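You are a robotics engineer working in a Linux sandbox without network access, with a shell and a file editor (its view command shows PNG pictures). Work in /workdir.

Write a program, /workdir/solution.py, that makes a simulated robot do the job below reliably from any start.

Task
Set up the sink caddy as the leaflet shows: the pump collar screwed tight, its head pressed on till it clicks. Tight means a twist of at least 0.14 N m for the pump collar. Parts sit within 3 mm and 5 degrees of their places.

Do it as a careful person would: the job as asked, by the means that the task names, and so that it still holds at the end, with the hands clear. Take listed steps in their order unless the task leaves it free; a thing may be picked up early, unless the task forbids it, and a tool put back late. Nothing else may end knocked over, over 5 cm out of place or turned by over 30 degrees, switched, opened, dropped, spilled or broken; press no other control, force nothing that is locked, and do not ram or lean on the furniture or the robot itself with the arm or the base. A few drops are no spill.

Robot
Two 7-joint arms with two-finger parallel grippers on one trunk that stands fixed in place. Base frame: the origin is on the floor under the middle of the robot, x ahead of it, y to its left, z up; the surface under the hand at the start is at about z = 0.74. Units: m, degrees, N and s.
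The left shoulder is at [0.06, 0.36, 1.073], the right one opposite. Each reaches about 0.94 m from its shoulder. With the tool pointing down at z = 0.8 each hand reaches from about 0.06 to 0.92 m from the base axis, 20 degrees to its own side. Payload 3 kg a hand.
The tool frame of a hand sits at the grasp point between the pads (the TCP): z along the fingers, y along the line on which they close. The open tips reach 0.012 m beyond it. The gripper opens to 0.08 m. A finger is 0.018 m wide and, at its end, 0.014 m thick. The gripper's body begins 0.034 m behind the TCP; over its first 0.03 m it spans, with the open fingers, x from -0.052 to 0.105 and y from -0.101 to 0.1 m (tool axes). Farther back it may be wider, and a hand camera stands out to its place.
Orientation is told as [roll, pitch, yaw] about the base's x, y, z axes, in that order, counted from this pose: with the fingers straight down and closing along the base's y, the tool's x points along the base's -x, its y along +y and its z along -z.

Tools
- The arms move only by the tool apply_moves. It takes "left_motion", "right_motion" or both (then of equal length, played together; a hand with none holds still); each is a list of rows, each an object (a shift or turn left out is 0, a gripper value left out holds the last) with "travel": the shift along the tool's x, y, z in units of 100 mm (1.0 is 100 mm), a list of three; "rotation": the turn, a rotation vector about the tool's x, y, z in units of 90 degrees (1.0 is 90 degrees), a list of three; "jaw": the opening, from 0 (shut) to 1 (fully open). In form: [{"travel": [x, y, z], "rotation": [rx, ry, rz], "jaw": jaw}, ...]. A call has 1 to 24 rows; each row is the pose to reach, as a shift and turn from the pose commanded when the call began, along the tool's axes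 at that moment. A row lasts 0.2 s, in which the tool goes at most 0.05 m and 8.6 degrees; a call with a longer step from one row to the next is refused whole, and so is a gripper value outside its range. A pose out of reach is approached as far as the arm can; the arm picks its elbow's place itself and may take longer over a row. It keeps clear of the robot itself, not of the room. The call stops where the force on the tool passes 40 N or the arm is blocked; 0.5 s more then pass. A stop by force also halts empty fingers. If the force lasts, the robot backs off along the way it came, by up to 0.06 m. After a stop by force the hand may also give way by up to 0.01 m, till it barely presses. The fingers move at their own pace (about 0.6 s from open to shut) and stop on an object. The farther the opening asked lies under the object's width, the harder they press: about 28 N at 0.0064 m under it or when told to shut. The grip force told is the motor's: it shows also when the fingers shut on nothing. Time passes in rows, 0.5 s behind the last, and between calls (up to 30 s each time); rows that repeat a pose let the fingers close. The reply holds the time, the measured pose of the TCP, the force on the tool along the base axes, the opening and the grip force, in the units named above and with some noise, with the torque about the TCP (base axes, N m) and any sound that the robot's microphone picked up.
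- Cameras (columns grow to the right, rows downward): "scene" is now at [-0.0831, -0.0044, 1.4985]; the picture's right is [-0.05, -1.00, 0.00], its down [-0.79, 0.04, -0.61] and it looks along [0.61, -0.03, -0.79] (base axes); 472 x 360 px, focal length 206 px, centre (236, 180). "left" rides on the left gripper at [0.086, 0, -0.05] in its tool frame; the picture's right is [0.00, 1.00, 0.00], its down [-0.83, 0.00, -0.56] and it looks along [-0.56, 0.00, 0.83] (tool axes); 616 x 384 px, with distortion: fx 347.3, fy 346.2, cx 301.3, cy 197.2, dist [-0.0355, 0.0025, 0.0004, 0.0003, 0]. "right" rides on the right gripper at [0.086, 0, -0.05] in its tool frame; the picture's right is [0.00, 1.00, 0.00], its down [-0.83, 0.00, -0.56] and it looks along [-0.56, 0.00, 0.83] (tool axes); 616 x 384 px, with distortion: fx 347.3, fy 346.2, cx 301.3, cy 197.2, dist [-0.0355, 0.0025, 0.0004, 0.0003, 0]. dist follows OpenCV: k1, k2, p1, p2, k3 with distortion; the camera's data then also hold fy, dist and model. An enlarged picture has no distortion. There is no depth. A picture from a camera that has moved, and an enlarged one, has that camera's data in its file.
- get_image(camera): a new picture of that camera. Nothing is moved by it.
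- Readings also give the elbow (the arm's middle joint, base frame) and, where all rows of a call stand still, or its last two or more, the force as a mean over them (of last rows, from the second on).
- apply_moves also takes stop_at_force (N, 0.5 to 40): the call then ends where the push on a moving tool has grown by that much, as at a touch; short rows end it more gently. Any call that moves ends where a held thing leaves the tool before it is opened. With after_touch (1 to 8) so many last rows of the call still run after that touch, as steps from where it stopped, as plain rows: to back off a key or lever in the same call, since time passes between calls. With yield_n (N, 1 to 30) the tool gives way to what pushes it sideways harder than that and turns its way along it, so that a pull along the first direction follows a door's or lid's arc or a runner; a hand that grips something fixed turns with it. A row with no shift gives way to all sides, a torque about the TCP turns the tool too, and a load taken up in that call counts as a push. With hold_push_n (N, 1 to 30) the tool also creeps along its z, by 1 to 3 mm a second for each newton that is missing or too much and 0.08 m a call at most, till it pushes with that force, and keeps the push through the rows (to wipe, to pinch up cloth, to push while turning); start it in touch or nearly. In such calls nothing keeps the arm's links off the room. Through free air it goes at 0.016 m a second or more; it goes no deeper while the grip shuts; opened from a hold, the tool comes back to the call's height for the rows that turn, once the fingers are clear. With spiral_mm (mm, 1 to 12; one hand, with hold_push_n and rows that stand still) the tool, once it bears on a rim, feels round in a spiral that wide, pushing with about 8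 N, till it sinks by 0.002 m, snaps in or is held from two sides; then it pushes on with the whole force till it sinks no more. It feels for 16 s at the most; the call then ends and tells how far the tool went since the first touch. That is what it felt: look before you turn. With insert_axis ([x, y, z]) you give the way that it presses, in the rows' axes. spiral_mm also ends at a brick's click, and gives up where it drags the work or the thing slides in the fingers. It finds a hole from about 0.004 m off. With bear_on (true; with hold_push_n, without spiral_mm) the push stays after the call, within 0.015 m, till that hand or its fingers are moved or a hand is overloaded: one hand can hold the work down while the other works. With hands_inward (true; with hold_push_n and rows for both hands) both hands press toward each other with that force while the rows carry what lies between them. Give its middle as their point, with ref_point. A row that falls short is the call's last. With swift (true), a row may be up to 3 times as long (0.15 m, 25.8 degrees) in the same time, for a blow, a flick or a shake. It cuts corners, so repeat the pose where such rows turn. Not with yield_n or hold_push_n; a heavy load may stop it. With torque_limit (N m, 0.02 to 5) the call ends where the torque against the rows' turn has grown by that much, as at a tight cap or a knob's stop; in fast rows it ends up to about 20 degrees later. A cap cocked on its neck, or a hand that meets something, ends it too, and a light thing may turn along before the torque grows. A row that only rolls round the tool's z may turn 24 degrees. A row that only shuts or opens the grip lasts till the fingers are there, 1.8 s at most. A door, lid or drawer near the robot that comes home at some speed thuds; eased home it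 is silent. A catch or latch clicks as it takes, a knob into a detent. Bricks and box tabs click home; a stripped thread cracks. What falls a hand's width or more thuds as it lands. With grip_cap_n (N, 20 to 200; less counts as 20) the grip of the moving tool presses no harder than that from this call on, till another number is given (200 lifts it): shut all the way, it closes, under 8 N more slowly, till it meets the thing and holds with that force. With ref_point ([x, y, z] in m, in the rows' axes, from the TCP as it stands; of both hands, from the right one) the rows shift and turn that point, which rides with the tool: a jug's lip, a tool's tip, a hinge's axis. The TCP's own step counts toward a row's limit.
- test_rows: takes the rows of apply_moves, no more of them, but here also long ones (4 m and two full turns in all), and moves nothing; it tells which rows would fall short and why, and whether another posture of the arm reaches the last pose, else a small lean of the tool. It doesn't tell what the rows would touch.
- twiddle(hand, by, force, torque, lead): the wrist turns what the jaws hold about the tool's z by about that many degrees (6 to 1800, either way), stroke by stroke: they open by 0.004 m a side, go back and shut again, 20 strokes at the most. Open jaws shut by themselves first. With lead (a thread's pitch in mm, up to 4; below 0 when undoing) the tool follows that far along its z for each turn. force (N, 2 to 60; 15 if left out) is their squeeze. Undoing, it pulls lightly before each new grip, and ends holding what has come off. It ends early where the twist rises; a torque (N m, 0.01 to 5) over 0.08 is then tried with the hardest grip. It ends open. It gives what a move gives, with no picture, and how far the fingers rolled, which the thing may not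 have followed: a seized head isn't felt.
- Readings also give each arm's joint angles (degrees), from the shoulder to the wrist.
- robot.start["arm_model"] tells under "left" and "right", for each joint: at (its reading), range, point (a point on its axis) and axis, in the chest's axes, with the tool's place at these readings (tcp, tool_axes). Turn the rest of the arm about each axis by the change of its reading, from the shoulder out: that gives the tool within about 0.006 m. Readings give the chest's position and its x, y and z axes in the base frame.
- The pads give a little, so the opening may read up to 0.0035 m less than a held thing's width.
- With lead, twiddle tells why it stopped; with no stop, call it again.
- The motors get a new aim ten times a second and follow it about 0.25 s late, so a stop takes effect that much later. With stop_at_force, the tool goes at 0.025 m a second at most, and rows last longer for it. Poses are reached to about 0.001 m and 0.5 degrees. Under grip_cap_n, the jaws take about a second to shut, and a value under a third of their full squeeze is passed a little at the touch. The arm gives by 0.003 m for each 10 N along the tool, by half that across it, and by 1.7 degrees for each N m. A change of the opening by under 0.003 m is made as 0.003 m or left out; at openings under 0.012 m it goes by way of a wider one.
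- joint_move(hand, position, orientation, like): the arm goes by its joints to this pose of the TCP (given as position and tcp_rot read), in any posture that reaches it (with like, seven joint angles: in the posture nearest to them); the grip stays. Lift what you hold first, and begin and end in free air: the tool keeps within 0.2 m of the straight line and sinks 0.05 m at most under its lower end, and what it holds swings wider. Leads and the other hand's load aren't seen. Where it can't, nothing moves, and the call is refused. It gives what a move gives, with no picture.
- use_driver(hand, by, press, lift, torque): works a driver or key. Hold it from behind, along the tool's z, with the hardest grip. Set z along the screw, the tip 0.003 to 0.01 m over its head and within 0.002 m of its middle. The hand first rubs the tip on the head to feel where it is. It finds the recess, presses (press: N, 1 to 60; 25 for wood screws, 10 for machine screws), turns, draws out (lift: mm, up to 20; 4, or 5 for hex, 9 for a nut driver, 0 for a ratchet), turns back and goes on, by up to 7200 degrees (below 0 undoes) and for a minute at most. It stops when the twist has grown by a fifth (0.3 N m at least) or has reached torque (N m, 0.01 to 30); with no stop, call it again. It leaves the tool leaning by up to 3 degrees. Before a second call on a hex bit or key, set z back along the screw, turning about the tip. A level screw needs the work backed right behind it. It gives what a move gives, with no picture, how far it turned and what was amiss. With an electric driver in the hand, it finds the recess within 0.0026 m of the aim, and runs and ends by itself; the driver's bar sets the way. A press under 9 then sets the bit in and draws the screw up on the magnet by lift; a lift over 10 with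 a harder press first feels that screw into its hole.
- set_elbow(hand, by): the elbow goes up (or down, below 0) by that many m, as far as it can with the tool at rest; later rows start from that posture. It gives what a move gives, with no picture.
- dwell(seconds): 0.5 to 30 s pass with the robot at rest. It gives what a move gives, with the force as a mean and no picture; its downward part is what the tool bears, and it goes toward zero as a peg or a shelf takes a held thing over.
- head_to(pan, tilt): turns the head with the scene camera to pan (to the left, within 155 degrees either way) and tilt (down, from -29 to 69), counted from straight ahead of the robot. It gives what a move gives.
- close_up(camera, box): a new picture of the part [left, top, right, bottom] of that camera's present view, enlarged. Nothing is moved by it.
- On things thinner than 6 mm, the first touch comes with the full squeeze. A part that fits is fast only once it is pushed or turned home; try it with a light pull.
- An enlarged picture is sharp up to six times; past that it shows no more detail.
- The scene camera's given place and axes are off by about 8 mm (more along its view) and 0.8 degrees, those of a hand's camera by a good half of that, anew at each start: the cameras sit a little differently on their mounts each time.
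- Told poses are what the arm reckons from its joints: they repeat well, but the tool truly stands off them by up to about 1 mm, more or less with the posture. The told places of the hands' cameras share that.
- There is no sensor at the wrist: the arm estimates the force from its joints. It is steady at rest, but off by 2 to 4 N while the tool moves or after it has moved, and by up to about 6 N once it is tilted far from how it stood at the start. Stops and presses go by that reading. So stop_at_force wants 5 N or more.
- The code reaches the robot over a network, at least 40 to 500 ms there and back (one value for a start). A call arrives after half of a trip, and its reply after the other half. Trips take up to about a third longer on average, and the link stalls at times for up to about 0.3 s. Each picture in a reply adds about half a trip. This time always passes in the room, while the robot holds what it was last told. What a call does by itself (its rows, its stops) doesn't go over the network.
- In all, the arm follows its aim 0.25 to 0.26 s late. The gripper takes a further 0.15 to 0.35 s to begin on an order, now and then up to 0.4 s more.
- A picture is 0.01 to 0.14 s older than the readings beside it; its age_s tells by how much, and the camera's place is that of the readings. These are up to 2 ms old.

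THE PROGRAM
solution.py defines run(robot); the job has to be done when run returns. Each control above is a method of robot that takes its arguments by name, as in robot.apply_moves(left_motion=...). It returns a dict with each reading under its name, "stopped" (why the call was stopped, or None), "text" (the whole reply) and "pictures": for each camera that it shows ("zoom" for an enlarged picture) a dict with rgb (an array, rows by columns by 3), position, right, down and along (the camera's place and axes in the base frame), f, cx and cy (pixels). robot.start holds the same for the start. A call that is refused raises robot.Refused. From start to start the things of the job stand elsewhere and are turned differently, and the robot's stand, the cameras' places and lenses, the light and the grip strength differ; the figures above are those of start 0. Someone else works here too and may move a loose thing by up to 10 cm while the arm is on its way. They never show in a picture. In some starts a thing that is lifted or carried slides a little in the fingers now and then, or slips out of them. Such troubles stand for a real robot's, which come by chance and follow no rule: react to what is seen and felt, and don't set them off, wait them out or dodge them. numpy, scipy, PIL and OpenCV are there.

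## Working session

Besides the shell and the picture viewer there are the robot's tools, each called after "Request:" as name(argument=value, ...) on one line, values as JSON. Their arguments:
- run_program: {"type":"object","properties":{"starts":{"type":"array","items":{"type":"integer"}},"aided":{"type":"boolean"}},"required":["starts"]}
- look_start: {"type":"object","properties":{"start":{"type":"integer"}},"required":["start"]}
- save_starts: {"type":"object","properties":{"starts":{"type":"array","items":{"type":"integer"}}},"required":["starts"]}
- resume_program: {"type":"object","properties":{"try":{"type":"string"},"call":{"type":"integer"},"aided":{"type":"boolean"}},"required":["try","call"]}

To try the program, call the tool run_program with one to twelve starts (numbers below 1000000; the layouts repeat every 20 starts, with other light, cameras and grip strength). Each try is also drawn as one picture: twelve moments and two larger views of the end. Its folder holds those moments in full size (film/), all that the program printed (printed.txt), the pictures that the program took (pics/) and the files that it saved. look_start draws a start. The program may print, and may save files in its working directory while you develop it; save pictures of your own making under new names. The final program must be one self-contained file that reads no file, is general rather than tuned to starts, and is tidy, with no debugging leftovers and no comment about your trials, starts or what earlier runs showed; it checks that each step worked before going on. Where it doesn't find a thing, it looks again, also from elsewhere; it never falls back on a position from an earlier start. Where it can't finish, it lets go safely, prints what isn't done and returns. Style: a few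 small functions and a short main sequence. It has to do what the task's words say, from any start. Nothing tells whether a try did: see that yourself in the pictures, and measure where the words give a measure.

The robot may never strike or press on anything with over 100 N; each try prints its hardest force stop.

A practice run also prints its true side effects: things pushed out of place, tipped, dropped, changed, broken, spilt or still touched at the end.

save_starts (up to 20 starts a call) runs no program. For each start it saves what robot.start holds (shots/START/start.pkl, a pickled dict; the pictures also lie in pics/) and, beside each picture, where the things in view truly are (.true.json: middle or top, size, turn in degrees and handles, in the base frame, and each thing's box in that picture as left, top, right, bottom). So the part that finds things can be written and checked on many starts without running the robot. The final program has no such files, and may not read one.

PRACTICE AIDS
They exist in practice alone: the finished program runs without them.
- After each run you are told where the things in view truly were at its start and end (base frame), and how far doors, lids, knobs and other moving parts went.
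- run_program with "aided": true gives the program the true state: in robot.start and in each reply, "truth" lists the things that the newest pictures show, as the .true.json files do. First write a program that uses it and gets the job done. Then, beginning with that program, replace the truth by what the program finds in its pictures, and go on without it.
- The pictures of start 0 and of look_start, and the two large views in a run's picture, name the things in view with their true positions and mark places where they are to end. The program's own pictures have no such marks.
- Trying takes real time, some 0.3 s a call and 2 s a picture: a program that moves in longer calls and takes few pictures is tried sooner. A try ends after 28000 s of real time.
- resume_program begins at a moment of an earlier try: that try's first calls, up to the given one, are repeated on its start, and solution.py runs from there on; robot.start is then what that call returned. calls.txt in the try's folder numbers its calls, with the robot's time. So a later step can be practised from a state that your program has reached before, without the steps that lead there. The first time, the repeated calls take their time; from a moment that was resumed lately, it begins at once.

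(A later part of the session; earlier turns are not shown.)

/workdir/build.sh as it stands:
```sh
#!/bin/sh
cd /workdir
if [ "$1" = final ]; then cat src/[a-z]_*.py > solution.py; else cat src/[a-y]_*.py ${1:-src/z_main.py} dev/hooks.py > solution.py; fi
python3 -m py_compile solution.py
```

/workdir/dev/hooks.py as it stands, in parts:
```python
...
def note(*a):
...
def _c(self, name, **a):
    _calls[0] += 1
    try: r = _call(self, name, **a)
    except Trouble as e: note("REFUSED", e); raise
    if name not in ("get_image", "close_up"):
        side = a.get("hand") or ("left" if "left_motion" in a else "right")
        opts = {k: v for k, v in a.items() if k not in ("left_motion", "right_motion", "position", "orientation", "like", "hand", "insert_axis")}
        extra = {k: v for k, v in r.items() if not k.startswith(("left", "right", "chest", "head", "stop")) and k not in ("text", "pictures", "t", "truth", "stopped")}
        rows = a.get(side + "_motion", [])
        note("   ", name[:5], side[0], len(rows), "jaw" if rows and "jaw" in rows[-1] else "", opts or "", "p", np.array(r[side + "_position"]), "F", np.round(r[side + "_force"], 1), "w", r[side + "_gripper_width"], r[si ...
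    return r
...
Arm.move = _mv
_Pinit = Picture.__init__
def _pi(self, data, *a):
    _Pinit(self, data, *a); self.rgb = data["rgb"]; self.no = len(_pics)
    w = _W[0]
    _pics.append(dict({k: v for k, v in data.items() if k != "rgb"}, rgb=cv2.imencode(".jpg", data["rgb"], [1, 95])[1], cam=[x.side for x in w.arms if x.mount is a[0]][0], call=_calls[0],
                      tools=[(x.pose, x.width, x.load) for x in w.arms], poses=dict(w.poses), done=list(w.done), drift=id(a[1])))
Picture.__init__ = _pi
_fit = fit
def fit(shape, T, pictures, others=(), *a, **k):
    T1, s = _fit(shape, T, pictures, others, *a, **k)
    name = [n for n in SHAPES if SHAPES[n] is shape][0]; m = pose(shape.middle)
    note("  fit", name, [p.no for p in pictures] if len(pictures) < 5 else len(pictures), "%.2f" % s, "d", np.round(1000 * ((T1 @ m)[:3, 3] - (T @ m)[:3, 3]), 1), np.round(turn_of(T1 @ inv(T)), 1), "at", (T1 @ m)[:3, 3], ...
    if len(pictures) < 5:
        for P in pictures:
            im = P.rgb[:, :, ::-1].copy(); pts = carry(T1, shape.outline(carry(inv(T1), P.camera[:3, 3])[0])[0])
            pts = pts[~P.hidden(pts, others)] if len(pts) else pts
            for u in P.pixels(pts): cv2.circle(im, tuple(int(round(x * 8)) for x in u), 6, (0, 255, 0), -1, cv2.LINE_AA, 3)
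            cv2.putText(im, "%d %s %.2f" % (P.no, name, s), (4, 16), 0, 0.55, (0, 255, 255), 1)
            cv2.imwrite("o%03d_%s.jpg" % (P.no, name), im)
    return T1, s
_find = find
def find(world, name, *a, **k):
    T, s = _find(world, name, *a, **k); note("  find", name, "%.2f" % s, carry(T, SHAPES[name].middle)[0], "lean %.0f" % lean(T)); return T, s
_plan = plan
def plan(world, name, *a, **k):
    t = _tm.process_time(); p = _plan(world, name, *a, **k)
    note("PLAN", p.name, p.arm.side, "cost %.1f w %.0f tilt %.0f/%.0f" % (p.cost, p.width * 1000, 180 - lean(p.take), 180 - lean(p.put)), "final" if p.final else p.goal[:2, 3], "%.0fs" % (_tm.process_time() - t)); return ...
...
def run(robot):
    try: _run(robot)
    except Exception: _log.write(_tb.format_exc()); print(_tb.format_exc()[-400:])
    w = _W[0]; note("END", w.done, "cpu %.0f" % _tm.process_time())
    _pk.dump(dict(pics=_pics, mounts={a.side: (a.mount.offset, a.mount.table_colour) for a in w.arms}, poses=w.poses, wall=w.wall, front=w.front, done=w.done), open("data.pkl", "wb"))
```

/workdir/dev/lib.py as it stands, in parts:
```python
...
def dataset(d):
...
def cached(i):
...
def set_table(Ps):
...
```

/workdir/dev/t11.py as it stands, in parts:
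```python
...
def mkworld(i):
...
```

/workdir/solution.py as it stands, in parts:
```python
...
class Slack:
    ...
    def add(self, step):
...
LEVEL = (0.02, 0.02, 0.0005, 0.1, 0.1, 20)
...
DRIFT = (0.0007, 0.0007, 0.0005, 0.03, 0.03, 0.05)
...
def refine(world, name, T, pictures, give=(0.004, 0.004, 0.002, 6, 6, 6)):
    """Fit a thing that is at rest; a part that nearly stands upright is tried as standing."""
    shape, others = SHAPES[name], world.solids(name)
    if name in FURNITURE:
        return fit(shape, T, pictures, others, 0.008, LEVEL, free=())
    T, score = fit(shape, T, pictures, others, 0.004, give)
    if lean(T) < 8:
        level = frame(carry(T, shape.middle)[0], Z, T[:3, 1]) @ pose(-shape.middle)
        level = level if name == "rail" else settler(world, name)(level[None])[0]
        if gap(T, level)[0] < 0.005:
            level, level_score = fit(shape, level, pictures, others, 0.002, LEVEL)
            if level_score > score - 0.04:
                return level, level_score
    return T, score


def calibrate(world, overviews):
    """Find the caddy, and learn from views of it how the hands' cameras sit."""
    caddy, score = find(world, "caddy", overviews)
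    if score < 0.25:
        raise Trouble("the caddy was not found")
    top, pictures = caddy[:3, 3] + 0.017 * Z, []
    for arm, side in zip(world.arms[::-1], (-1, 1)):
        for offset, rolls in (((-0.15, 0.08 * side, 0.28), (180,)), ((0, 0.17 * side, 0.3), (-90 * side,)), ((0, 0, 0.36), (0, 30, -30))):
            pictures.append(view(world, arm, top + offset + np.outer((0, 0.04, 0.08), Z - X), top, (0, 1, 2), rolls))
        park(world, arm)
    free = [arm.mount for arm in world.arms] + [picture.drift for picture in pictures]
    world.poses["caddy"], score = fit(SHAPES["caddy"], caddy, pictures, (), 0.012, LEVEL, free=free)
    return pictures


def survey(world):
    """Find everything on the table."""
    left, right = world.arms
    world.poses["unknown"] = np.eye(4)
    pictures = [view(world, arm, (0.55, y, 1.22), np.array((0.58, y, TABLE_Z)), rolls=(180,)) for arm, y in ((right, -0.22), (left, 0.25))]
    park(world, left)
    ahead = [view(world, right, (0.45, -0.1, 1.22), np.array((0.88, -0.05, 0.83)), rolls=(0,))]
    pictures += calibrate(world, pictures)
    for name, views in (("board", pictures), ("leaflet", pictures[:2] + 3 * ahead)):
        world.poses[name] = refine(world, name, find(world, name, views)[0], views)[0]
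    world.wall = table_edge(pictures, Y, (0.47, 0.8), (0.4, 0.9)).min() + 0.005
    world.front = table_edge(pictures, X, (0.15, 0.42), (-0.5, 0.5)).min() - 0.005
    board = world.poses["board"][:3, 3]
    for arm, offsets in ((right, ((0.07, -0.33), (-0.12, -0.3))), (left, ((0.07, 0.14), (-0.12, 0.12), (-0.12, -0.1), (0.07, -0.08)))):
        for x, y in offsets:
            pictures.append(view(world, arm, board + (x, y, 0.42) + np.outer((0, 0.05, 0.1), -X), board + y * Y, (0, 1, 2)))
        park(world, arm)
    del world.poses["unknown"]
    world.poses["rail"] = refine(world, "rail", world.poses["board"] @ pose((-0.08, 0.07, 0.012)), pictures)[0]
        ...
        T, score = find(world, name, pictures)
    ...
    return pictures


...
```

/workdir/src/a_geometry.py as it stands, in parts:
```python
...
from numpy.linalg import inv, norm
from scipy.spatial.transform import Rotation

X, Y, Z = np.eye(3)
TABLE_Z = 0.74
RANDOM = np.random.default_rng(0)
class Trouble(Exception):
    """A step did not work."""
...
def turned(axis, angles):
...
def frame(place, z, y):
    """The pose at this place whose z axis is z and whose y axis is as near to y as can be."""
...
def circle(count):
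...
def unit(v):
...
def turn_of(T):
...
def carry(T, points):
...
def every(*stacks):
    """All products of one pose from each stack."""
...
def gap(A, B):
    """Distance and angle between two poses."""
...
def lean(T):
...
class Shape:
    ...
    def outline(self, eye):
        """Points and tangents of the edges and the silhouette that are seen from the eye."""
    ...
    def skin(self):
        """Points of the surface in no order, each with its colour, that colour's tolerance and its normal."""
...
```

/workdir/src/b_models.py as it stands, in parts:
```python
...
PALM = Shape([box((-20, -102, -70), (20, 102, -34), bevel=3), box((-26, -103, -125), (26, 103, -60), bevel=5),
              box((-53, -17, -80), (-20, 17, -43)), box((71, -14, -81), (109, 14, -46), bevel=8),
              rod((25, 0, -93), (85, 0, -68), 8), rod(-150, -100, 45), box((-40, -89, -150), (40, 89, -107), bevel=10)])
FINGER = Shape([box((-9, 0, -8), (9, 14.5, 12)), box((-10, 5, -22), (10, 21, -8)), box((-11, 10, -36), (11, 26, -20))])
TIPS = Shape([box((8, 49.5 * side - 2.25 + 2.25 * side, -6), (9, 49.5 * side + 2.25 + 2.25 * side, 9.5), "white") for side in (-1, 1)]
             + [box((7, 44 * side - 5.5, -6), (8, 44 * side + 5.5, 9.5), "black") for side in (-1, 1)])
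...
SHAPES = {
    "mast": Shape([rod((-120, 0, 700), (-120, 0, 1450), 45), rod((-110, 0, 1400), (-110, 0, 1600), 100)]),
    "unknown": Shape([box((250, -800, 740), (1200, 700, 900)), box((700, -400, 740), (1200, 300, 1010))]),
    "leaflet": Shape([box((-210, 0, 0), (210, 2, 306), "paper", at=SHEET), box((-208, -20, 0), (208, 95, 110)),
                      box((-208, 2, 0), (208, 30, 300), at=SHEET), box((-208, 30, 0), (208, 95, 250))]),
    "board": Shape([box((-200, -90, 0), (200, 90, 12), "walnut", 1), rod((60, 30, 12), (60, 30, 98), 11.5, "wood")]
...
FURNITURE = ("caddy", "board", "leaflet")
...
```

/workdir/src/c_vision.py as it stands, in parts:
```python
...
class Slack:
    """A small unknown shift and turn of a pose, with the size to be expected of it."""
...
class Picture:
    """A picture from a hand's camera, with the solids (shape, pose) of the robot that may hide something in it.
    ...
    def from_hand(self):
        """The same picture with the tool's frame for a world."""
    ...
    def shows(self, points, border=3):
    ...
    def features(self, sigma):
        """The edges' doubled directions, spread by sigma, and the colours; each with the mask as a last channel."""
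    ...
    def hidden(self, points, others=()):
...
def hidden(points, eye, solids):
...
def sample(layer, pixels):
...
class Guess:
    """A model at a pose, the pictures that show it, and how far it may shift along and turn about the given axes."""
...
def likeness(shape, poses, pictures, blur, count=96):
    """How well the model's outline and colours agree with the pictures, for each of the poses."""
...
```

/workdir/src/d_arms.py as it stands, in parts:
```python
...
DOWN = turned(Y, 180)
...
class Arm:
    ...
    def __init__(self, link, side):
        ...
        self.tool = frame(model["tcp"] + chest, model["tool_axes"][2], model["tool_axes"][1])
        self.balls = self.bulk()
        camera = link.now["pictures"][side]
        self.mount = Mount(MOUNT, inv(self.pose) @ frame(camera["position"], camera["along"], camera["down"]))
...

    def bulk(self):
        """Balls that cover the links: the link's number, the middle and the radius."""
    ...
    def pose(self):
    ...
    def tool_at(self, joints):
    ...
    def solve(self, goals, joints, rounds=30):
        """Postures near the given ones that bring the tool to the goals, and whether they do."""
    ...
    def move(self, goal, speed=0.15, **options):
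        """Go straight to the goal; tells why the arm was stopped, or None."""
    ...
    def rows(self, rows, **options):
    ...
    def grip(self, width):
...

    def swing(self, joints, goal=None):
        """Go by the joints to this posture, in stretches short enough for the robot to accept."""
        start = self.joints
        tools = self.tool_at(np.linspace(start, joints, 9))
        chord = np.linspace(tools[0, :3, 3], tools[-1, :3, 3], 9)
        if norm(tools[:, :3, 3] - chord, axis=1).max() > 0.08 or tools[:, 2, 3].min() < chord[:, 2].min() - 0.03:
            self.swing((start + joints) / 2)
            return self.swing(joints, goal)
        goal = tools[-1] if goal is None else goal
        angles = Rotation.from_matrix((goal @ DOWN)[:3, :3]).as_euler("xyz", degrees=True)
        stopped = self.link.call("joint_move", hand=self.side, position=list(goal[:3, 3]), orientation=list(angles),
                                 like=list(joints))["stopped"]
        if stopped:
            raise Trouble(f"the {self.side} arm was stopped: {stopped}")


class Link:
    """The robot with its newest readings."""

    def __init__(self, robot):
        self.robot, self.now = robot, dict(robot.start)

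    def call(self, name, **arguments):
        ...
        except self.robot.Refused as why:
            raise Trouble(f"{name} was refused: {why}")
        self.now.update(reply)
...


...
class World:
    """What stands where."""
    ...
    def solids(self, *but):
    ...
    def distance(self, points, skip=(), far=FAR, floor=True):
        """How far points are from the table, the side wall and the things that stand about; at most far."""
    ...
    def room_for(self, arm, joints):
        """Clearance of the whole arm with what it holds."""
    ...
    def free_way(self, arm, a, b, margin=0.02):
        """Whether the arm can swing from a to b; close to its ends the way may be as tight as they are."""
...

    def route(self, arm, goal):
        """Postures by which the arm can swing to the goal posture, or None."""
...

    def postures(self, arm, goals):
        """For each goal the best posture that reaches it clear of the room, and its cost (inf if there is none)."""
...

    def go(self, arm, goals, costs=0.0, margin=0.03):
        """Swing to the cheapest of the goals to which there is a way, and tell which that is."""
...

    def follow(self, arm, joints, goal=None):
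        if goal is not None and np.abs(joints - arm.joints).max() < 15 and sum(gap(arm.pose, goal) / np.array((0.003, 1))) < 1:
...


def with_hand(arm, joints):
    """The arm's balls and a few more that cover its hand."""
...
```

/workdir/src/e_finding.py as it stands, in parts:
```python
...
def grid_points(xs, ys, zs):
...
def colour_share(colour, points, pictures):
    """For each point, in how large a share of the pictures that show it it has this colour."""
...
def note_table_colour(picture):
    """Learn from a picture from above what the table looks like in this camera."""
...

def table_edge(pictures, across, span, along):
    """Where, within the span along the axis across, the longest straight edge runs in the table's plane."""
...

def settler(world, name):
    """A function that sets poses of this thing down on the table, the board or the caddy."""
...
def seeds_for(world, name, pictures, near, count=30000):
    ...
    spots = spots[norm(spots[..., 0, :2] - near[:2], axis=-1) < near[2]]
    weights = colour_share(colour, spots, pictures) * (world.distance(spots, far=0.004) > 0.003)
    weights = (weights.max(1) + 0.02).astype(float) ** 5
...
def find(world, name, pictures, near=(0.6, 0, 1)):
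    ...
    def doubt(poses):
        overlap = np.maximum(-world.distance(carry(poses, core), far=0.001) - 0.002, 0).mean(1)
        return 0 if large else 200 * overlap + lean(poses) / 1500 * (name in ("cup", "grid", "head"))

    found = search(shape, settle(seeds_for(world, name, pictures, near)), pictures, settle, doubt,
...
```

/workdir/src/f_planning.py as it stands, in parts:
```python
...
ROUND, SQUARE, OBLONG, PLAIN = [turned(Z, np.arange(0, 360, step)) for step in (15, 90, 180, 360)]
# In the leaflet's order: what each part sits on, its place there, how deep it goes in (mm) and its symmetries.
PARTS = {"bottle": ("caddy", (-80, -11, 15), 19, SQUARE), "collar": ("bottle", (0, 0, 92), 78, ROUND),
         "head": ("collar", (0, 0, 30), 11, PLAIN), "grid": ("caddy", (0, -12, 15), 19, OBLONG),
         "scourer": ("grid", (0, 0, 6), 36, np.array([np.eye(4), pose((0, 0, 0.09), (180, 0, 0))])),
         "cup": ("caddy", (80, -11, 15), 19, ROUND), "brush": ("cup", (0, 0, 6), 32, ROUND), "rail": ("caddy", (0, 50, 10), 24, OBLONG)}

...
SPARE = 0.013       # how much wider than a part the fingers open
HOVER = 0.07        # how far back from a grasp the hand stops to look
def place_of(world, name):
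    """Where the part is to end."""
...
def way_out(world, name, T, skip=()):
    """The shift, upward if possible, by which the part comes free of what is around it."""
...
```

```bash
cd /workdir && mkdir -p bak && cp -r src bak/src1 && python3 - <<'E'
s=open('src/a_geometry.py').read()
s=s.replace("from scipy.spatial.transform import Rotation\n","from scipy.sparse.csgraph import dijkstra\nfrom scipy.spatial.transform import Rotation\n")
open('src/a_geometry.py','w').write(s)

s=open('src/d_arms.py').read()
a=s.index('    def route(self, arm, goal):'); b=s.index('    def postures(self')
s=s[:a]+'''    def waypoints(self, arm, goal):
        """The arm's posture, the goal, and free postures on, over and around the straight way between them."""
        ends = np.array([arm.joints, goal])
        line = np.linspace(*ends, 5)
        tools = arm.tool_at(line)
        tools[:, :3, 3] = np.linspace(tools[0, :3, 3], tools[-1, :3, 3], 5)
        shifts = [(x, 0, z) for x in (0, -0.1) for z in (0, 0.04, 0.08, 0.13, 0.2)]
        over = arm.solve(every(pose(shifts), tools), np.tile(line, (len(shifts), 1)))[0]
        around = np.tile(line, (12, 1)) + RANDOM.normal(size=(60, 7)) * np.linspace(5, 35, 60)[:, None]
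        nodes = np.clip(np.vstack([over, around, *arm.trail[-8:]]), arm.low, arm.high)
        return np.r_[ends, nodes[self.room_for(arm, nodes) > 0.025]]

    def route(self, arm, goal, direct=True):
        """Postures by which the arm can swing to the goal posture, low down if it carries something; or None."""
        nodes = self.waypoints(arm, goal)
        halfway = arm.tool_at((nodes[:, None] + nodes).reshape(-1, 7) / 2)[:, :3, 3].reshape(len(nodes), -1, 3)
        places = halfway.diagonal().T
        lengths = 2 * norm(halfway - places, axis=-1) + norm(nodes[:, None] - nodes, axis=-1) / 600
        lengths *= 1 + bool(arm.load) * (np.maximum(halfway[..., 2] - TABLE_Z, 0) / 0.15) ** 2
        lengths = np.maximum(lengths, lengths.T) + 0.15
        lengths[0, 1] *= direct
        tested = set()
        while len(tested) < 400:
            before, path = dijkstra(lengths, indices=0, return_predecessors=True)[1], [1]
            while path[0] > 0:
                path.insert(0, before[path[0]])
            if path[0] < 0:
                break
            step = next((step for step in zip(path, path[1:]) if step not in tested), None)
            if step is None:
                return nodes[path[1:]]
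            tested.add(step)
            lengths[step] *= self.free_way(arm, *nodes[list(step)])
        return None

'''+s[b:]
a=s.index('    def follow(self'); b=s.index('def with_hand(')
s=s[:a]+'''    def follow(self, arm, joints, goal):
        """Swing to the posture, which puts the tool at the goal; tells whether a way was found."""
        if np.abs(joints - arm.joints).max() < 15 and sum(gap(arm.pose, goal) / np.array((0.003, 1))) < 1:
            return True
        for attempt in range(4):
            route = self.route(arm, joints, direct=not attempt)
            if route is None:
                break
            if all(arm.swing(q) for q in route[:-1]) and arm.swing(joints, goal):
                return True
        return False


'''+s[b:]
a=s.index('    def swing(self'); b=s.index('class Link:')
s=s[:a]+'''    def swing(self, joints, goal=None):
        """Go by the joints to this posture, in stretches short enough for the robot; tells whether it accepted them."""
        start = self.joints
        tools = self.tool_at(np.linspace(start, joints, 9))
        chord = np.linspace(tools[0, :3, 3], tools[-1, :3, 3], 9)
        if norm(tools[:, :3, 3] - chord, axis=1).max() > 0.08 or tools[:, 2, 3].min() < chord[:, 2].min() - 0.03:
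            return self.swing((start + joints) / 2) and self.swing(joints, goal)
        goal = tools[-1] if goal is None else goal
        angles = Rotation.from_matrix((goal @ DOWN)[:3, :3]).as_euler("xyz", degrees=True)
        try:
            reply = self.link.call("joint_move", hand=self.side, position=list(goal[:3, 3]), orientation=list(angles), like=list(joints))
        except Refusal:
            return False
        self.trail.append(start)
        if reply["stopped"]:
            raise Trouble(f"the {self.side} arm was stopped: {reply['stopped']}")
        return True


'''+s[b:]
s=s.replace('raise Trouble(f"{name} was refused','raise Refusal(f"{name} was refused')
s=s.replace("        self.balls = self.bulk()\n","        self.balls, self.trail = self.bulk(), []\n")
s=s.replace('''class Link:''','''class Refusal(Trouble):
    """The robot would not do what it was asked."""


class Link:''')
open('src/d_arms.py','w').write(s)

s=open('src/e_finding.py').read()
s=s.replace('''        overlap = np.maximum(-world.distance(carry(poses, core), far=0.001) - 0.002, 0).mean(1)
        return 0 if large else 200 * overlap + lean(poses) / 1500 * (name in ("cup", "grid", "head"))
''','''        points = carry(poses, core)
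        overlap = np.maximum(-world.distance(points, ("unknown", name), 0.001) - 0.002, 0) + np.maximum(world.front - points[..., 0], 0)
        return 200 * overlap.mean(1) + lean(poses) / 1500 * (name in ("cup", "grid", "head"))
''')
s=s.replace('(world.distance(spots, far=0.004) > 0.003)','(world.distance(spots, ("unknown", name), 0.004) > 0.003)')
open('src/e_finding.py','w').write(s)

s=open('src/f_planning.py').read()
s=s.replace('(-80, -11, 15), 19','(-80, -11, 14), 20').replace('(0, -12, 15), 19','(0, -12, 14), 20').replace('(80, -11, 15), 19','(80, -11, 14), 20').replace('("grid", (0, 0, 6), 36','("grid", (0, 0, 5), 37').replace('("cup", (0, 0, 6), 32','("cup", (0, 0, 5), 33')
open('src/f_planning.py','w').write(s)
E
cat > src/g_looking.py <<'E'


# ------------------------------------------------------------------ looking

def hand_solids(arm):
    return [(PALM, arm.pose)] + [(FINGER, T) for T in every(arm.pose, OBLONG, pose(Y * arm.width / 2))]


def shoot(world, arm):
    world.link.call("dwell", seconds=0.5)
    data = world.link.call("get_image", camera=arm.side)["pictures"][arm.side]
    return Picture(data, arm.pose, arm.mount, Slack(DRIFT), hand_solids(arm)[1:] + hand_solids(world.other(arm)))


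def points_of(name, T, count=200):
    return carry(T, SHAPES[name].skin()[:count, :3]).reshape(-1, 3)


def enlarge(world, arm, picture, points):
    """A close-up of the points from where the picture was just taken, or that picture if there is nothing to gain."""
    pixels = picture.pixels(points[picture.shows(points)])
    if len(pixels) < 30:
        return picture
    half = max(np.ptp(pixels, axis=0) / picture.size * 0.6 + 0.03) * picture.size
    if half[0] > 0.4 * picture.size[0]:
        return picture
    middle = np.clip((pixels.min(0) + pixels.max(0)) / 2, half, picture.size - half)
    data = world.link.call("close_up", camera=arm.side, box=np.r_[middle - half, middle + half].round().astype(int).tolist())
    return Picture(data["pictures"]["zoom"], picture.tool, arm.mount, picture.drift, picture.screens)


def aim(world, arm, eyes, point, costs=0.0, rolls=(0, 180)):
    """Bring the hand's camera to the best of these places, looking at the point."""
    eyes = np.reshape(eyes, (-1, 3))
    down = np.where(np.abs(unit(point - eyes)[:, 2:]) > 0.9, -X, -Z)
    goals = every(frame(eyes, point - eyes, down), turned(Z, np.array(rolls)), inv(arm.mount.T))
    world.go(arm, goals, np.repeat(np.broadcast_to(costs, len(eyes)), len(rolls)))


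def view(world, arm, eye, point, rolls=(0, 180)):
    """A picture of the point from this place or, if need be, from a little higher and nearer to the robot."""
    aim(world, arm, eye + np.outer((0, 0.04, 0.08), Z - X), np.array(point), (0, 1, 2), rolls)
    return shoot(world, arm)


def watch(world, arm, points, screens, across=(), slant=45):
    """Aim at the points from where most of them are seen, at about this slant and across the lines of sight given."""
    middle = (points.min(0) + points.max(0)) / 2
    ways = np.concatenate([np.cos(up) * circle(16) + np.sin(up) * Z for up in np.radians([20, 35, 50, 70])])
    eyes = middle + ways * (0.24 + norm(np.ptp(points, axis=0)) / 4)
    costs = np.abs(np.degrees(np.arcsin(ways[:, 2])) - slant) / 60
    costs += [4 * hidden(points, eye, screens + hand_solids(world.other(arm))).mean() for eye in eyes]
    for eye in across:
        costs += 1.5 * (ways @ unit(eye - middle)) ** 4
    aim(world, arm, eyes, middle, costs)


def eye_of(arm):
    return (arm.pose @ arm.mount.T)[:3, 3]


def park(world, arm):
    world.go(arm, pose((0.3, 0.38, 1.18) if arm.side == "left" else (0.3, -0.5, 1.15)) @ DOWN, margin=0)


def refine(world, name, T, pictures, give=(0.004, 0.004, 0.002, 6, 6, 6)):
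    """Fit a thing that is at rest; a part that nearly stands upright is tried as standing."""
    shape, others = SHAPES[name], world.solids(name)
    if name in FURNITURE:
        return fit(shape, T, pictures, others, 0.008, LEVEL, free=())
    T, score = fit(shape, T, pictures, others, 0.004, give)
    if lean(T) < 8:
        level = frame(carry(T, shape.middle)[0], Z, T[:3, 1]) @ pose(-shape.middle)
        level = level if name == "rail" else settler(world, name)(level[None])[0]
        if gap(T, level)[0] < 0.005:
            level, level_score = fit(shape, level, pictures, others, 0.002, LEVEL)
            if level_score > score - 0.04:
                return level, level_score
    return T, score


def seat_camera(picture):
    """Learn roughly how the camera sits on the hand from where the open finger tips appear."""
    note_table_colour(picture)
    span = (-0.015, 0.015, 0.0015)
    shifts = grid_points(span, span, np.arange(*span)).reshape(-1, 3)
    picture.mount.add(np.r_[-shifts[likeness(TIPS, pose(shifts), [picture.from_hand()], 0.001).argmax()], 0, 0, 0])
    fit(TIPS, np.eye(4), [picture.from_hand()], (), 0.002, FIXED, [picture.mount])


def calibrate(world, overviews):
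    """Find the caddy, and learn from views of it and of the finger tips exactly how the cameras sit."""
    caddy, score = find(world, "caddy", overviews)
    if score < 0.25:
        raise Trouble("the caddy was not found")
    top, pictures = caddy[:3, 3] + 0.017 * Z, []
    for arm, side in zip(world.arms[::-1], (-1, 1)):
        for offset, rolls in (((-0.15, 0.08 * side, 0.28), (180,)), ((0, 0.17 * side, 0.3), (-90 * side,)), ((0, 0, 0.36), (0, 30, -30))):
            pictures.append(view(world, arm, top + offset, top, rolls))
        park(world, arm)
    guesses = [Guess(SHAPES["caddy"], caddy, pictures, LEVEL)]
    adjust(guesses, (), 0.01, [Slack(FIXED)])
    for reach in (0.008, 0.003):
        adjust(guesses + [Guess(TIPS, np.eye(4), [picture.from_hand() for picture in pictures])], (), reach,
               [arm.mount for arm in world.arms] + [picture.drift for picture in pictures])
    world.poses["caddy"] = guesses[0].T
    return pictures


def survey(world):
    """Find everything on the table."""
    left, right = world.arms
    world.poses["unknown"] = np.eye(4)
    pictures = [view(world, arm, (0.55, y, 1.22), (0.58, y, TABLE_Z), (180,)) for arm, y in ((right, -0.22), (left, 0.25))]
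    for picture in pictures:
        seat_camera(picture)
    world.front = table_edge(pictures, X, (0.15, 0.52), (-0.5, 0.5)).min() - 0.005
    park(world, left)
    ahead = [view(world, right, (0.45, -0.1, 1.22), (0.88, -0.05, 0.83), (0,))]
    pictures += calibrate(world, pictures)
    world.wall = table_edge(pictures, Y, (0.47, 0.8), (0.4, 0.9)).min() + 0.005
    for name, views in (("board", pictures), ("leaflet", pictures[:2] + 3 * ahead)):
        world.poses[name] = refine(world, name, find(world, name, views)[0], views)[0]
    board = world.poses["board"][:3, 3]
    for arm, offsets in ((right, ((0.07, -0.33), (-0.12, -0.3))), (left, ((0.07, 0.14), (-0.12, 0.12), (-0.12, -0.1), (0.07, -0.08)))):
        pictures += [view(world, arm, board + (x, y, 0.42), board + y * Y) for x, y in offsets]
        park(world, arm)
    del world.poses["unknown"]
    world.poses["rail"] = refine(world, "rail", world.poses["board"] @ pose((-0.08, 0.07, 0.012)), pictures)[0]
    for name in ("scourer", "bottle", "cup", "grid", "brush", "collar", "head"):
        T, score = find(world, name, pictures)
        world.poses[name] = refine(world, name, T, pictures)[0]
    return pictures
E
cat > src/h_actions.py <<'E'


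# ------------------------------------------------------------------ taking and putting

def go_above(world, arm, joints, tool):
    if not world.follow(arm, arm.solve(tool, joints)[0][0], tool):
        raise Trouble(f"no way for the {arm.side} arm")


def take(world, job):
    """Look at the part from close by, grip it and lift it."""
    arm, name, planned = job.arm, job.name, world.poses[job.name]
    arm.grip(job.width + SPARE)
    go_above(world, arm, job.take_joints, job.take @ pose(-HOVER * Z))
    picture = enlarge(world, arm, shoot(world, arm), points_of(name, planned))
    T, score = fit(SHAPES[name], planned, [picture], world.solids(name), 0.003, (0.003, 0.003, 0.0005, 2, 2, 4), free=())
    if score < 0.25:
        raise Trouble(f"the {name} is not where it was")
    world.poses[name], tool = T, T @ inv(planned) @ job.take
    shift = way_out(world, name, T)
    stopped = arm.move(tool @ pose(-0.025 * Z), 0.08) or arm.move(tool, stop_at_force=8)
    if stopped:
        arm.move(tool @ pose(-HOVER * Z))
        raise Trouble(f"the hand met something on its way to the {name}")
    arm.grip(job.width - 0.008 if name == "scourer" else 0)
    arm.load = name, inv(arm.pose) @ world.poses.pop(name)
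    if arm.move(pose(shift) @ arm.pose, 0.08):
        raise Trouble(f"the {name} did not come along")


def weigh_up(world, arm, watcher, goal):
    """Measure, in the same pictures, how the part sits in the hand and where the things stand that are to take it."""
    name, held = arm.load
    pictures = []
    for camera in filter(None, (arm, watcher)):
        wide = shoot(world, camera)
        wide.drift.spread = np.array(FIXED) if camera is arm else 1.5 * wide.drift.spread
        pictures += dict.fromkeys([wide, enlarge(world, camera, wide, points_of(name, np.array([arm.pose @ held, goal])))])
    hosts = list(dict.fromkeys(["caddy", PARTS[name][0]])) if watcher else []
    guesses = [Guess(SHAPES[host], world.poses[host], pictures, (0.0015, 0.0015, 0.001) + (0.1 if host == "caddy" else 1,) * 2 + (0.5,))
               for host in hosts]
    part = Guess(SHAPES[name], arm.pose @ held, pictures, (0.004, 0.0005, 0.004, 2, 8, 2), arm.pose)
    adjust(guesses + [part], world.solids(*hosts), 0.004)
    for host, guess in zip(hosts, guesses):
        move_with(world, host, guess.T)
    arm.load = name, inv(arm.pose) @ part.T


def move_with(world, name, T):
    """Note a thing's new pose, and take along what has been put in or on it."""
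    change = T @ inv(world.poses[name])
    world.poses[name] = T
    for part in world.done:
        if PARTS[part][0] == name:
            move_with(world, part, change @ world.poses[part])


def tool_for(arm, goal):
    """The tool pose that brings what the hand holds to the goal with the least turning."""
    name, held = arm.load
    if PARTS[name][3] is ROUND:
        return frame(goal[:3, 3], goal[:3, 2], (arm.pose @ held)[:3, 1]) @ inv(held)
    tools = every(goal, PARTS[name][3], inv(held))
    return tools[gap(arm.pose, tools)[1].argmin()]


def lower(arm, tool, force=6):
    """Go down to the tool pose and a little past it, till something bears; tells how far above it the hand stopped."""
    height = arm.pose[2, 3] - tool[2, 3]
    for drop, speed in ((min(height - 0.006, 0.007), 0.008), (height - 0.013, 0.02), (min(height, 0.006) + 0.004, 0.008)):
        if drop > 0 and arm.move(pose(-drop * Z) @ arm.pose, speed, stop_at_force=force):
            break
    return arm.pose[2, 3] - tool[2, 3]


def let_go(world, arm, width):
    name, held = arm.load
    world.poses[name], arm.load = arm.pose @ held, None
    arm.grip(width + SPARE)
    arm.move(arm.pose @ pose(-HOVER * Z), 0.08)


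def set_down(world, job):
    arm = job.arm
    go_above(world, arm, job.put_joints, pose(job.rise + 0.01 * Z) @ job.put)
    weigh_up(world, arm, None, job.goal)
    tool = tool_for(arm, job.goal)
    arm.move(pose(0.008 * Z) @ tool, 0.05)
    lower(arm, tool)
    let_go(world, arm, job.width)


def line_up(world, arm, watcher, height):
    """Bring the part to this height over its place, measuring and correcting till it is right."""
    name = arm.load[0]
    for _ in range(5):
        weigh_up(world, arm, watcher, place_of(world, name))
        tool = tool_for(arm, place_of(world, name))
        step = inv(arm.pose) @ pose(height * Z) @ tool
        misses = (carry(step, points_of(name, arm.load[1])) - points_of(name, arm.load[1])) @ arm.pose[:3, :3].T
        note("miss", np.round(1000 * misses.mean(0), 2), 1000 * norm(misses[:, :2], axis=1).max())
        if norm(misses * (1, 1, 0.25), axis=1).max() < 0.0005:
            break
        arm.move(arm.pose @ step, 0.04)
    return tool


def insert(world, job):
    arm, name, other = job.arm, job.name, world.other(job.arm)
    go_above(world, arm, job.put_joints, pose(job.rise + 0.01 * Z) @ job.put)
    foot = SHAPES[name].skin()[:, :3]
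    foot = foot[foot[:, 2] < SHAPES[name].low[2] + 0.015][:50]
    watch(world, other, np.r_[carry(pose(job.rise - 0.012 * Z) @ job.goal, foot), points_of(name, arm.pose @ arm.load[1], 25)],
          world.solids(), [eye_of(arm)], 25)
    tool = line_up(world, arm, other, job.rise[2] - 0.011)
    short = lower(arm, tool)
    note("short", name, short)
    if short > 0.006 and name not in ("collar", "head"):
        arm.move(pose(0.004 * Z) @ arm.pose, 0.02)
        tool = line_up(world, arm, other, job.rise[2] - 0.012)
        note("short", name, lower(arm, tool))
    if name == "head":
        arm.rows([{}] * 12, hold_push_n=28, insert_axis=list(-arm.pose[2, :3]))
    enlarge(world, other, shoot(world, other), points_of(name, arm.pose @ arm.load[1]))
    let_go(world, arm, job.width)
    check(world, name)
    world.done.append(name)


def check(world, name):
    pictures = []
    for camera in world.arms:
        wide = shoot(world, camera)
        pictures += dict.fromkeys([wide, enlarge(world, camera, wide, points_of(name, world.poses[name]))])
    part, caddy = adjust([Guess(SHAPES[name], world.poses[name], pictures, (0.003,) * 3 + (4,) * 3),
                          Guess(SHAPES["caddy"], world.poses["caddy"], pictures)], world.solids(name, "caddy"), 0.004)
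    world.poses[name] = part.T
    note("rel", name, np.round(1000 * (inv(caddy.T) @ part.T)[:3, 3], 1), np.round(turn_of(inv(caddy.T) @ part.T), 1))


def screw(world):
    """Turn the collar down on the bottle from above."""
    T = world.poses["collar"]
    tools = every(frame(carry(T, 0.011 * Z)[0], -Z, Y), turned(Z, np.arange(0, 360, 30)))
    arm = min(world.arms, key=lambda arm: world.postures(arm, tools)[1].min())
    arm.grip(0.033 + SPARE)
    tool = tools[world.go(arm, tools @ pose(-HOVER * Z), margin=0.015)]
    picture = enlarge(world, arm, shoot(world, arm), points_of("collar", T))
    seen, score = fit(SHAPES["collar"], T, [picture], world.solids("collar"), 0.003, (0.002, 0.002, 0.0005, 1, 1, 1), free=())
    tool[:3, 3] = carry(seen, 0.011 * Z)[0]
    arm.move(tool, stop_at_force=8)
    for k in range(3):
        reply = world.link.call("twiddle", hand=arm.side, by=720, force=20, torque=0.2, lead=3)
        note(reply["text"])
        shoot(world, arm)
        if reply["stopped"]:
            break
    arm.grip(0.033 + SPARE)
    arm.move(arm.pose @ pose(-HOVER * Z), 0.08)
    other = world.other(arm)
    watch(world, other, points_of("collar", T), world.solids("collar"), [eye_of(arm)], 25)
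    check(world, "collar")
    park(world, other)
    park(world, arm)
E
cat > src/z_main.py <<'E'


def run(robot):
    world = World(robot)
    survey(world)
    for name in PARTS:
        while name not in world.done:
            job = plan(world, name)
            take(world, job)
            (insert if job.final else set_down)(world, job)
            for arm in (world.other(job.arm), job.arm):
                park(world, arm)
        if name == "collar":
            screw(world)
E
python3 - <<'E'
s=open('/workdir/dev/hooks.py').read()
s=s.replace('''    if name not in ("get_image", "close_up"):''','''    if name not in ("get_image", "close_up", "dwell"):''')
a=s.index('_Pinit = Picture'); b=s.index('_find = find')
s=s[:a]+'''_Pinit = Picture.__init__
def _pi(self, data, tool, mount, drift, *a):
    _Pinit(self, data, tool, mount, drift, *a); self.rgb = data["rgb"]; self.no = len(_pics)
    w = _W[0]
    if (tool == np.eye(4)).all(): self.no = -1; return
    _pics.append(dict({k: v for k, v in data.items() if k != "rgb"}, rgb=cv2.imencode(".jpg", data["rgb"], [1, 95])[1], cam=[x.side for x in w.arms if x.mount is mount][0], call=_calls[0],
                      tools=[(x.pose, x.width, x.load) for x in w.arms], poses=dict(w.poses), done=list(w.done), drift=id(drift)))
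Picture.__init__ = _pi
_adjust = adjust
def adjust(guesses, others=(), *a, **k):
    T0 = [g.T for g in guesses]; _adjust(guesses, others, *a, **k); ims = {}
    for g, T in zip(guesses, T0):
        name = ([n for n in SHAPES if SHAPES[n] is g.shape] + ["tips"])[0]; m = pose(g.shape.middle); T1 = g.T
        note("  fit", name, [p.no for p in g.pictures] if len(g.pictures) < 5 else len(g.pictures), "%.2f" % g.score, "d", np.round(1000 * ((T1 @ m)[:3, 3] - (T @ m)[:3, 3]), 1), np.round(turn_of(T1 @ inv(T)), 1), "at", (T1 @ m)[:3, 3], "lean %.1f" % lean(T1))
        if len(g.pictures) < 5 and name != "tips":
            for P in g.pictures:
                im = ims.setdefault(P.no, [P.rgb[:, :, ::-1].copy(), ""]); im[1] += " %s %.2f" % (name, g.score); pts = carry(T1, g.shape.outline(carry(inv(T1), P.camera[:3, 3])[0])[0])
                pts = pts[~P.hidden(pts, list(others) + [(h.shape, h.T) for h in guesses if h is not g])] if len(pts) else pts
                for u in P.pixels(pts): cv2.circle(im[0], tuple(int(round(x * 8)) for x in u), 6, (0, 255, 0) if g is guesses[-1] else (255, 255, 0), -1, cv2.LINE_AA, 3)
    for no, (im, txt) in ims.items():
        cv2.putText(im, txt, (4, 376), 0, 0.55, (0, 255, 255), 1); cv2.imwrite("o%03d.jpg" % no, im)
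    return guesses
_survey = survey
def survey(world):
    r = _survey(world); note("survey", [np.round(a.mount.offset * [1000, 1000, 1000, 1, 1, 1], 2).tolist() for a in world.arms], world.wall, world.front); return r
'''+s[b:]
s=s.replace("(a.mount.offset, a.mount.table_colour)","(a.mount.offset, a.mount.table_colour, a.mount.base)")
s=s.replace("print(_tb.format_exc()[-400:])","print(_tb.format_exc().splitlines()[-1])")
open('/workdir/dev/hooks.py','w').write(s)
E
./build.sh; cd dev; export OPENBLAS_NUM_THREADS=1; cat > t22.py <<'E'
from t11 import *
for i in (0,3,6,9,14,17):
    Ps,tr,arms=dataset(i); Pc,_,_=cached(i); W=[P for P in Ps if P.tag=='wide'][:2]; Wc=[P for P in Pc if P.tag=='wide'][:2]; t=time.time()
    for P,Q in zip(W,Wc): seat_camera(P); print(i,((P.mount.offset-Q.mount.offset)*[1000,1000,1000,1,1,1]).round(1),end=' ')
    print(table_edge(W, X, (0.15, 0.52), (-0.5, 0.5)).min()-tr['caddy parts board']['centre'][0],time.time()-t)
w=mkworld(12); p=plan(w,'bottle'); a=p.arm
t=time.time(); r=w.route(a,a.solve(p.take@pose(-HOVER*Z),p.take_joints)[0][0]); print(a.tool_at(r)[:,:3,3],time.time()-t)
w.link.now[a.side+'_joint angles']=a.solve(pose(0.075*Z)@p.take,p.take_joints)[0][0]; a.load='bottle',inv(p.take)@w.poses.pop('bottle'); w.link.now[a.side+'_gripper_width']=0.05
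t=time.time(); r=w.route(a,a.solve(pose(p.rise+0.01*Z)@p.put,p.put_joints)[0][0]); print(a.tool_at(r)[:,:3,3],time.time()-t)
E
python3 t22.py
```

```text
0 [ 3.6  2.3 -2.8 -0.2 -0.  -0.1] 0 [-0.3  0.5 -0.1  0.1 -0.3  0.1] -0.20394999999999985 0.997154951095581
3 [ 0.3  0.  -0.2  0.  -0.1  0.2] 3 [-0.5  0.2 -0.2 -0.2 -0.1 -0. ] -0.19699999999999973 0.7330338954925537
6 [ 0.1 -0.3  0.  -0.4 -0.5 -0.3] 6 [0.6 0.4 0.5 0.1 0.6 0. ] -0.20889999999999986 0.7818036079406738
9 [-0.1  0.  -0.3 -0.1  0.1  0.4] 9 [-0.  -0.4 -0.4 -0.1  0.3  0.2] -0.20099999999999973 0.756556510925293
14 [-0.1 -1.2 -0.1 -0.5 -0.1 -0.4] 14 [-0.   0.7 -0.2 -0.2  0.2  0.3] 0.026150000000000284 0.7001941204071045
17 [ 0.1  0.2  0.3  0.2 -0.3  0.3] 17 [-0.1  0.5 -0.2  0.2  0.1  0.2] -0.19799999999999973 0.7070803642272949
[[0.7247 0.2447 0.8798]] 0.06993937492370605
[[ 0.6988  0.1037  0.9613]
 [ 0.5779 -0.143   0.8685]] 0.6174986362457275
```

```bash
cd /workdir && python3 - <<'E'
s=open('src/g_looking.py').read()
s=s.replace('''    world.front = table_edge(pictures, X, (0.15, 0.52), (-0.5, 0.5)).min() - 0.005
''','')
s=s.replace('''    world.wall = table_edge(pictures, Y, (0.47, 0.8), (0.4, 0.9)).min() + 0.005
''','''    world.front = table_edge(pictures, -X, (0.15, 0.55), (-0.5, 0.5)).min() - 0.005
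    world.wall = table_edge(pictures, Y, (0.47, 0.8), (0.4, 0.9)).min() + 0.005
''')
open('src/g_looking.py','w').write(s)
s=open('src/e_finding.py').read()
a=s.index('def table_edge('); b=s.index('def settler(')
s=s[:a]+'''def table_edge(pictures, outward, span, along):
    """Where, within the span, the table's colour ends in this direction at a straight edge."""
    offsets, slopes, steps = np.arange(*span, 0.002), np.linspace(-0.09, 0.09, 19), np.arange(*along, 0.01)
    way, places = X + Y - np.abs(outward), offsets[:, None, None] + slopes[:, None] * (steps - steps.mean())
    points, total = places[..., None] * np.abs(outward) + steps[:, None] * way + TABLE_Z * Z, 0
    for picture in pictures:
        pixels = picture.pixels(points)
        edges, (u, v) = sample(picture.features(2)[0], pixels), np.moveaxis(unit(picture.pixels(points + 0.001 * way) - pixels), -1, 0)
        total = total + edges[..., 0] * (u * u - v * v) + edges[..., 1] * 2 * u * v
    total = total * (colour_share("table", points - 0.02 * outward, pictures) - colour_share("table", points + 0.02 * outward, pictures) + 0.1)
    return places[np.unravel_index(total.sum(-1).argmax(), places.shape[:2])]


'''+s[b:]
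open('src/e_finding.py','w').write(s)
E
cd dev; export OPENBLAS_NUM_THREADS=1; cat > t22.py <<'E'
from t11 import *
for i in range(20):
    Ps,tr,_=cached(i); set_table(Ps); W=[P for P in Ps if P.tag=='wide']; W=W[:5]+W[12:]; b=tr['caddy parts board']['centre']
    f=table_edge(W,-X,(0.15,0.55),(-0.5,0.5)); e=table_edge(W,Y,(0.47,0.8),(0.4,0.9))
    print(i,np.array([f.min()-b[0],f.max()-b[0],e.min()-b[1],e.max()-b[1]]).round(3),end='; ')
E
python3 t22.py; cd ..; ./build.sh
```

```text
0 [-0.199 -0.199  0.385  0.415]; 1 [-0.202 -0.202  0.495  0.539]; 2 [-0.199 -0.199  0.422  0.466]; 3 [-0.199 -0.199  0.386  0.41 ]; 4 [-0.199 -0.199  0.372  0.412]; 5 [-0.199 -0.199  0.39   0.41 ]; 6 [-0.199 -0.199  0.422  0.442]; 7 [-0.199 -0.199  0.381  0.411]; 8 [-0.199 -0.199  0.392  0.412]; 9 [-0.199 -0.199  0.421  0.451]; 10 [-0.199 -0.199  0.405  0.435]; 11 [-0.199 -0.199  0.383  0.413]; 12 [-0.199 -0.199  0.546  0.55 ]; 13 [-0.199 -0.199  0.262  0.306]; 14 [-0.215 -0.215  0.388  0.392]; 15 [-0.199 -0.199  0.409  0.419]; 16 [-0.199 -0.199  0.41   0.414]; 17 [-0.198 -0.198  0.379  0.393]; 18 [-0.199 -0.199  0.379  0.409]; 19 [-0.199 -0.199  0.464  0.484]; 
```

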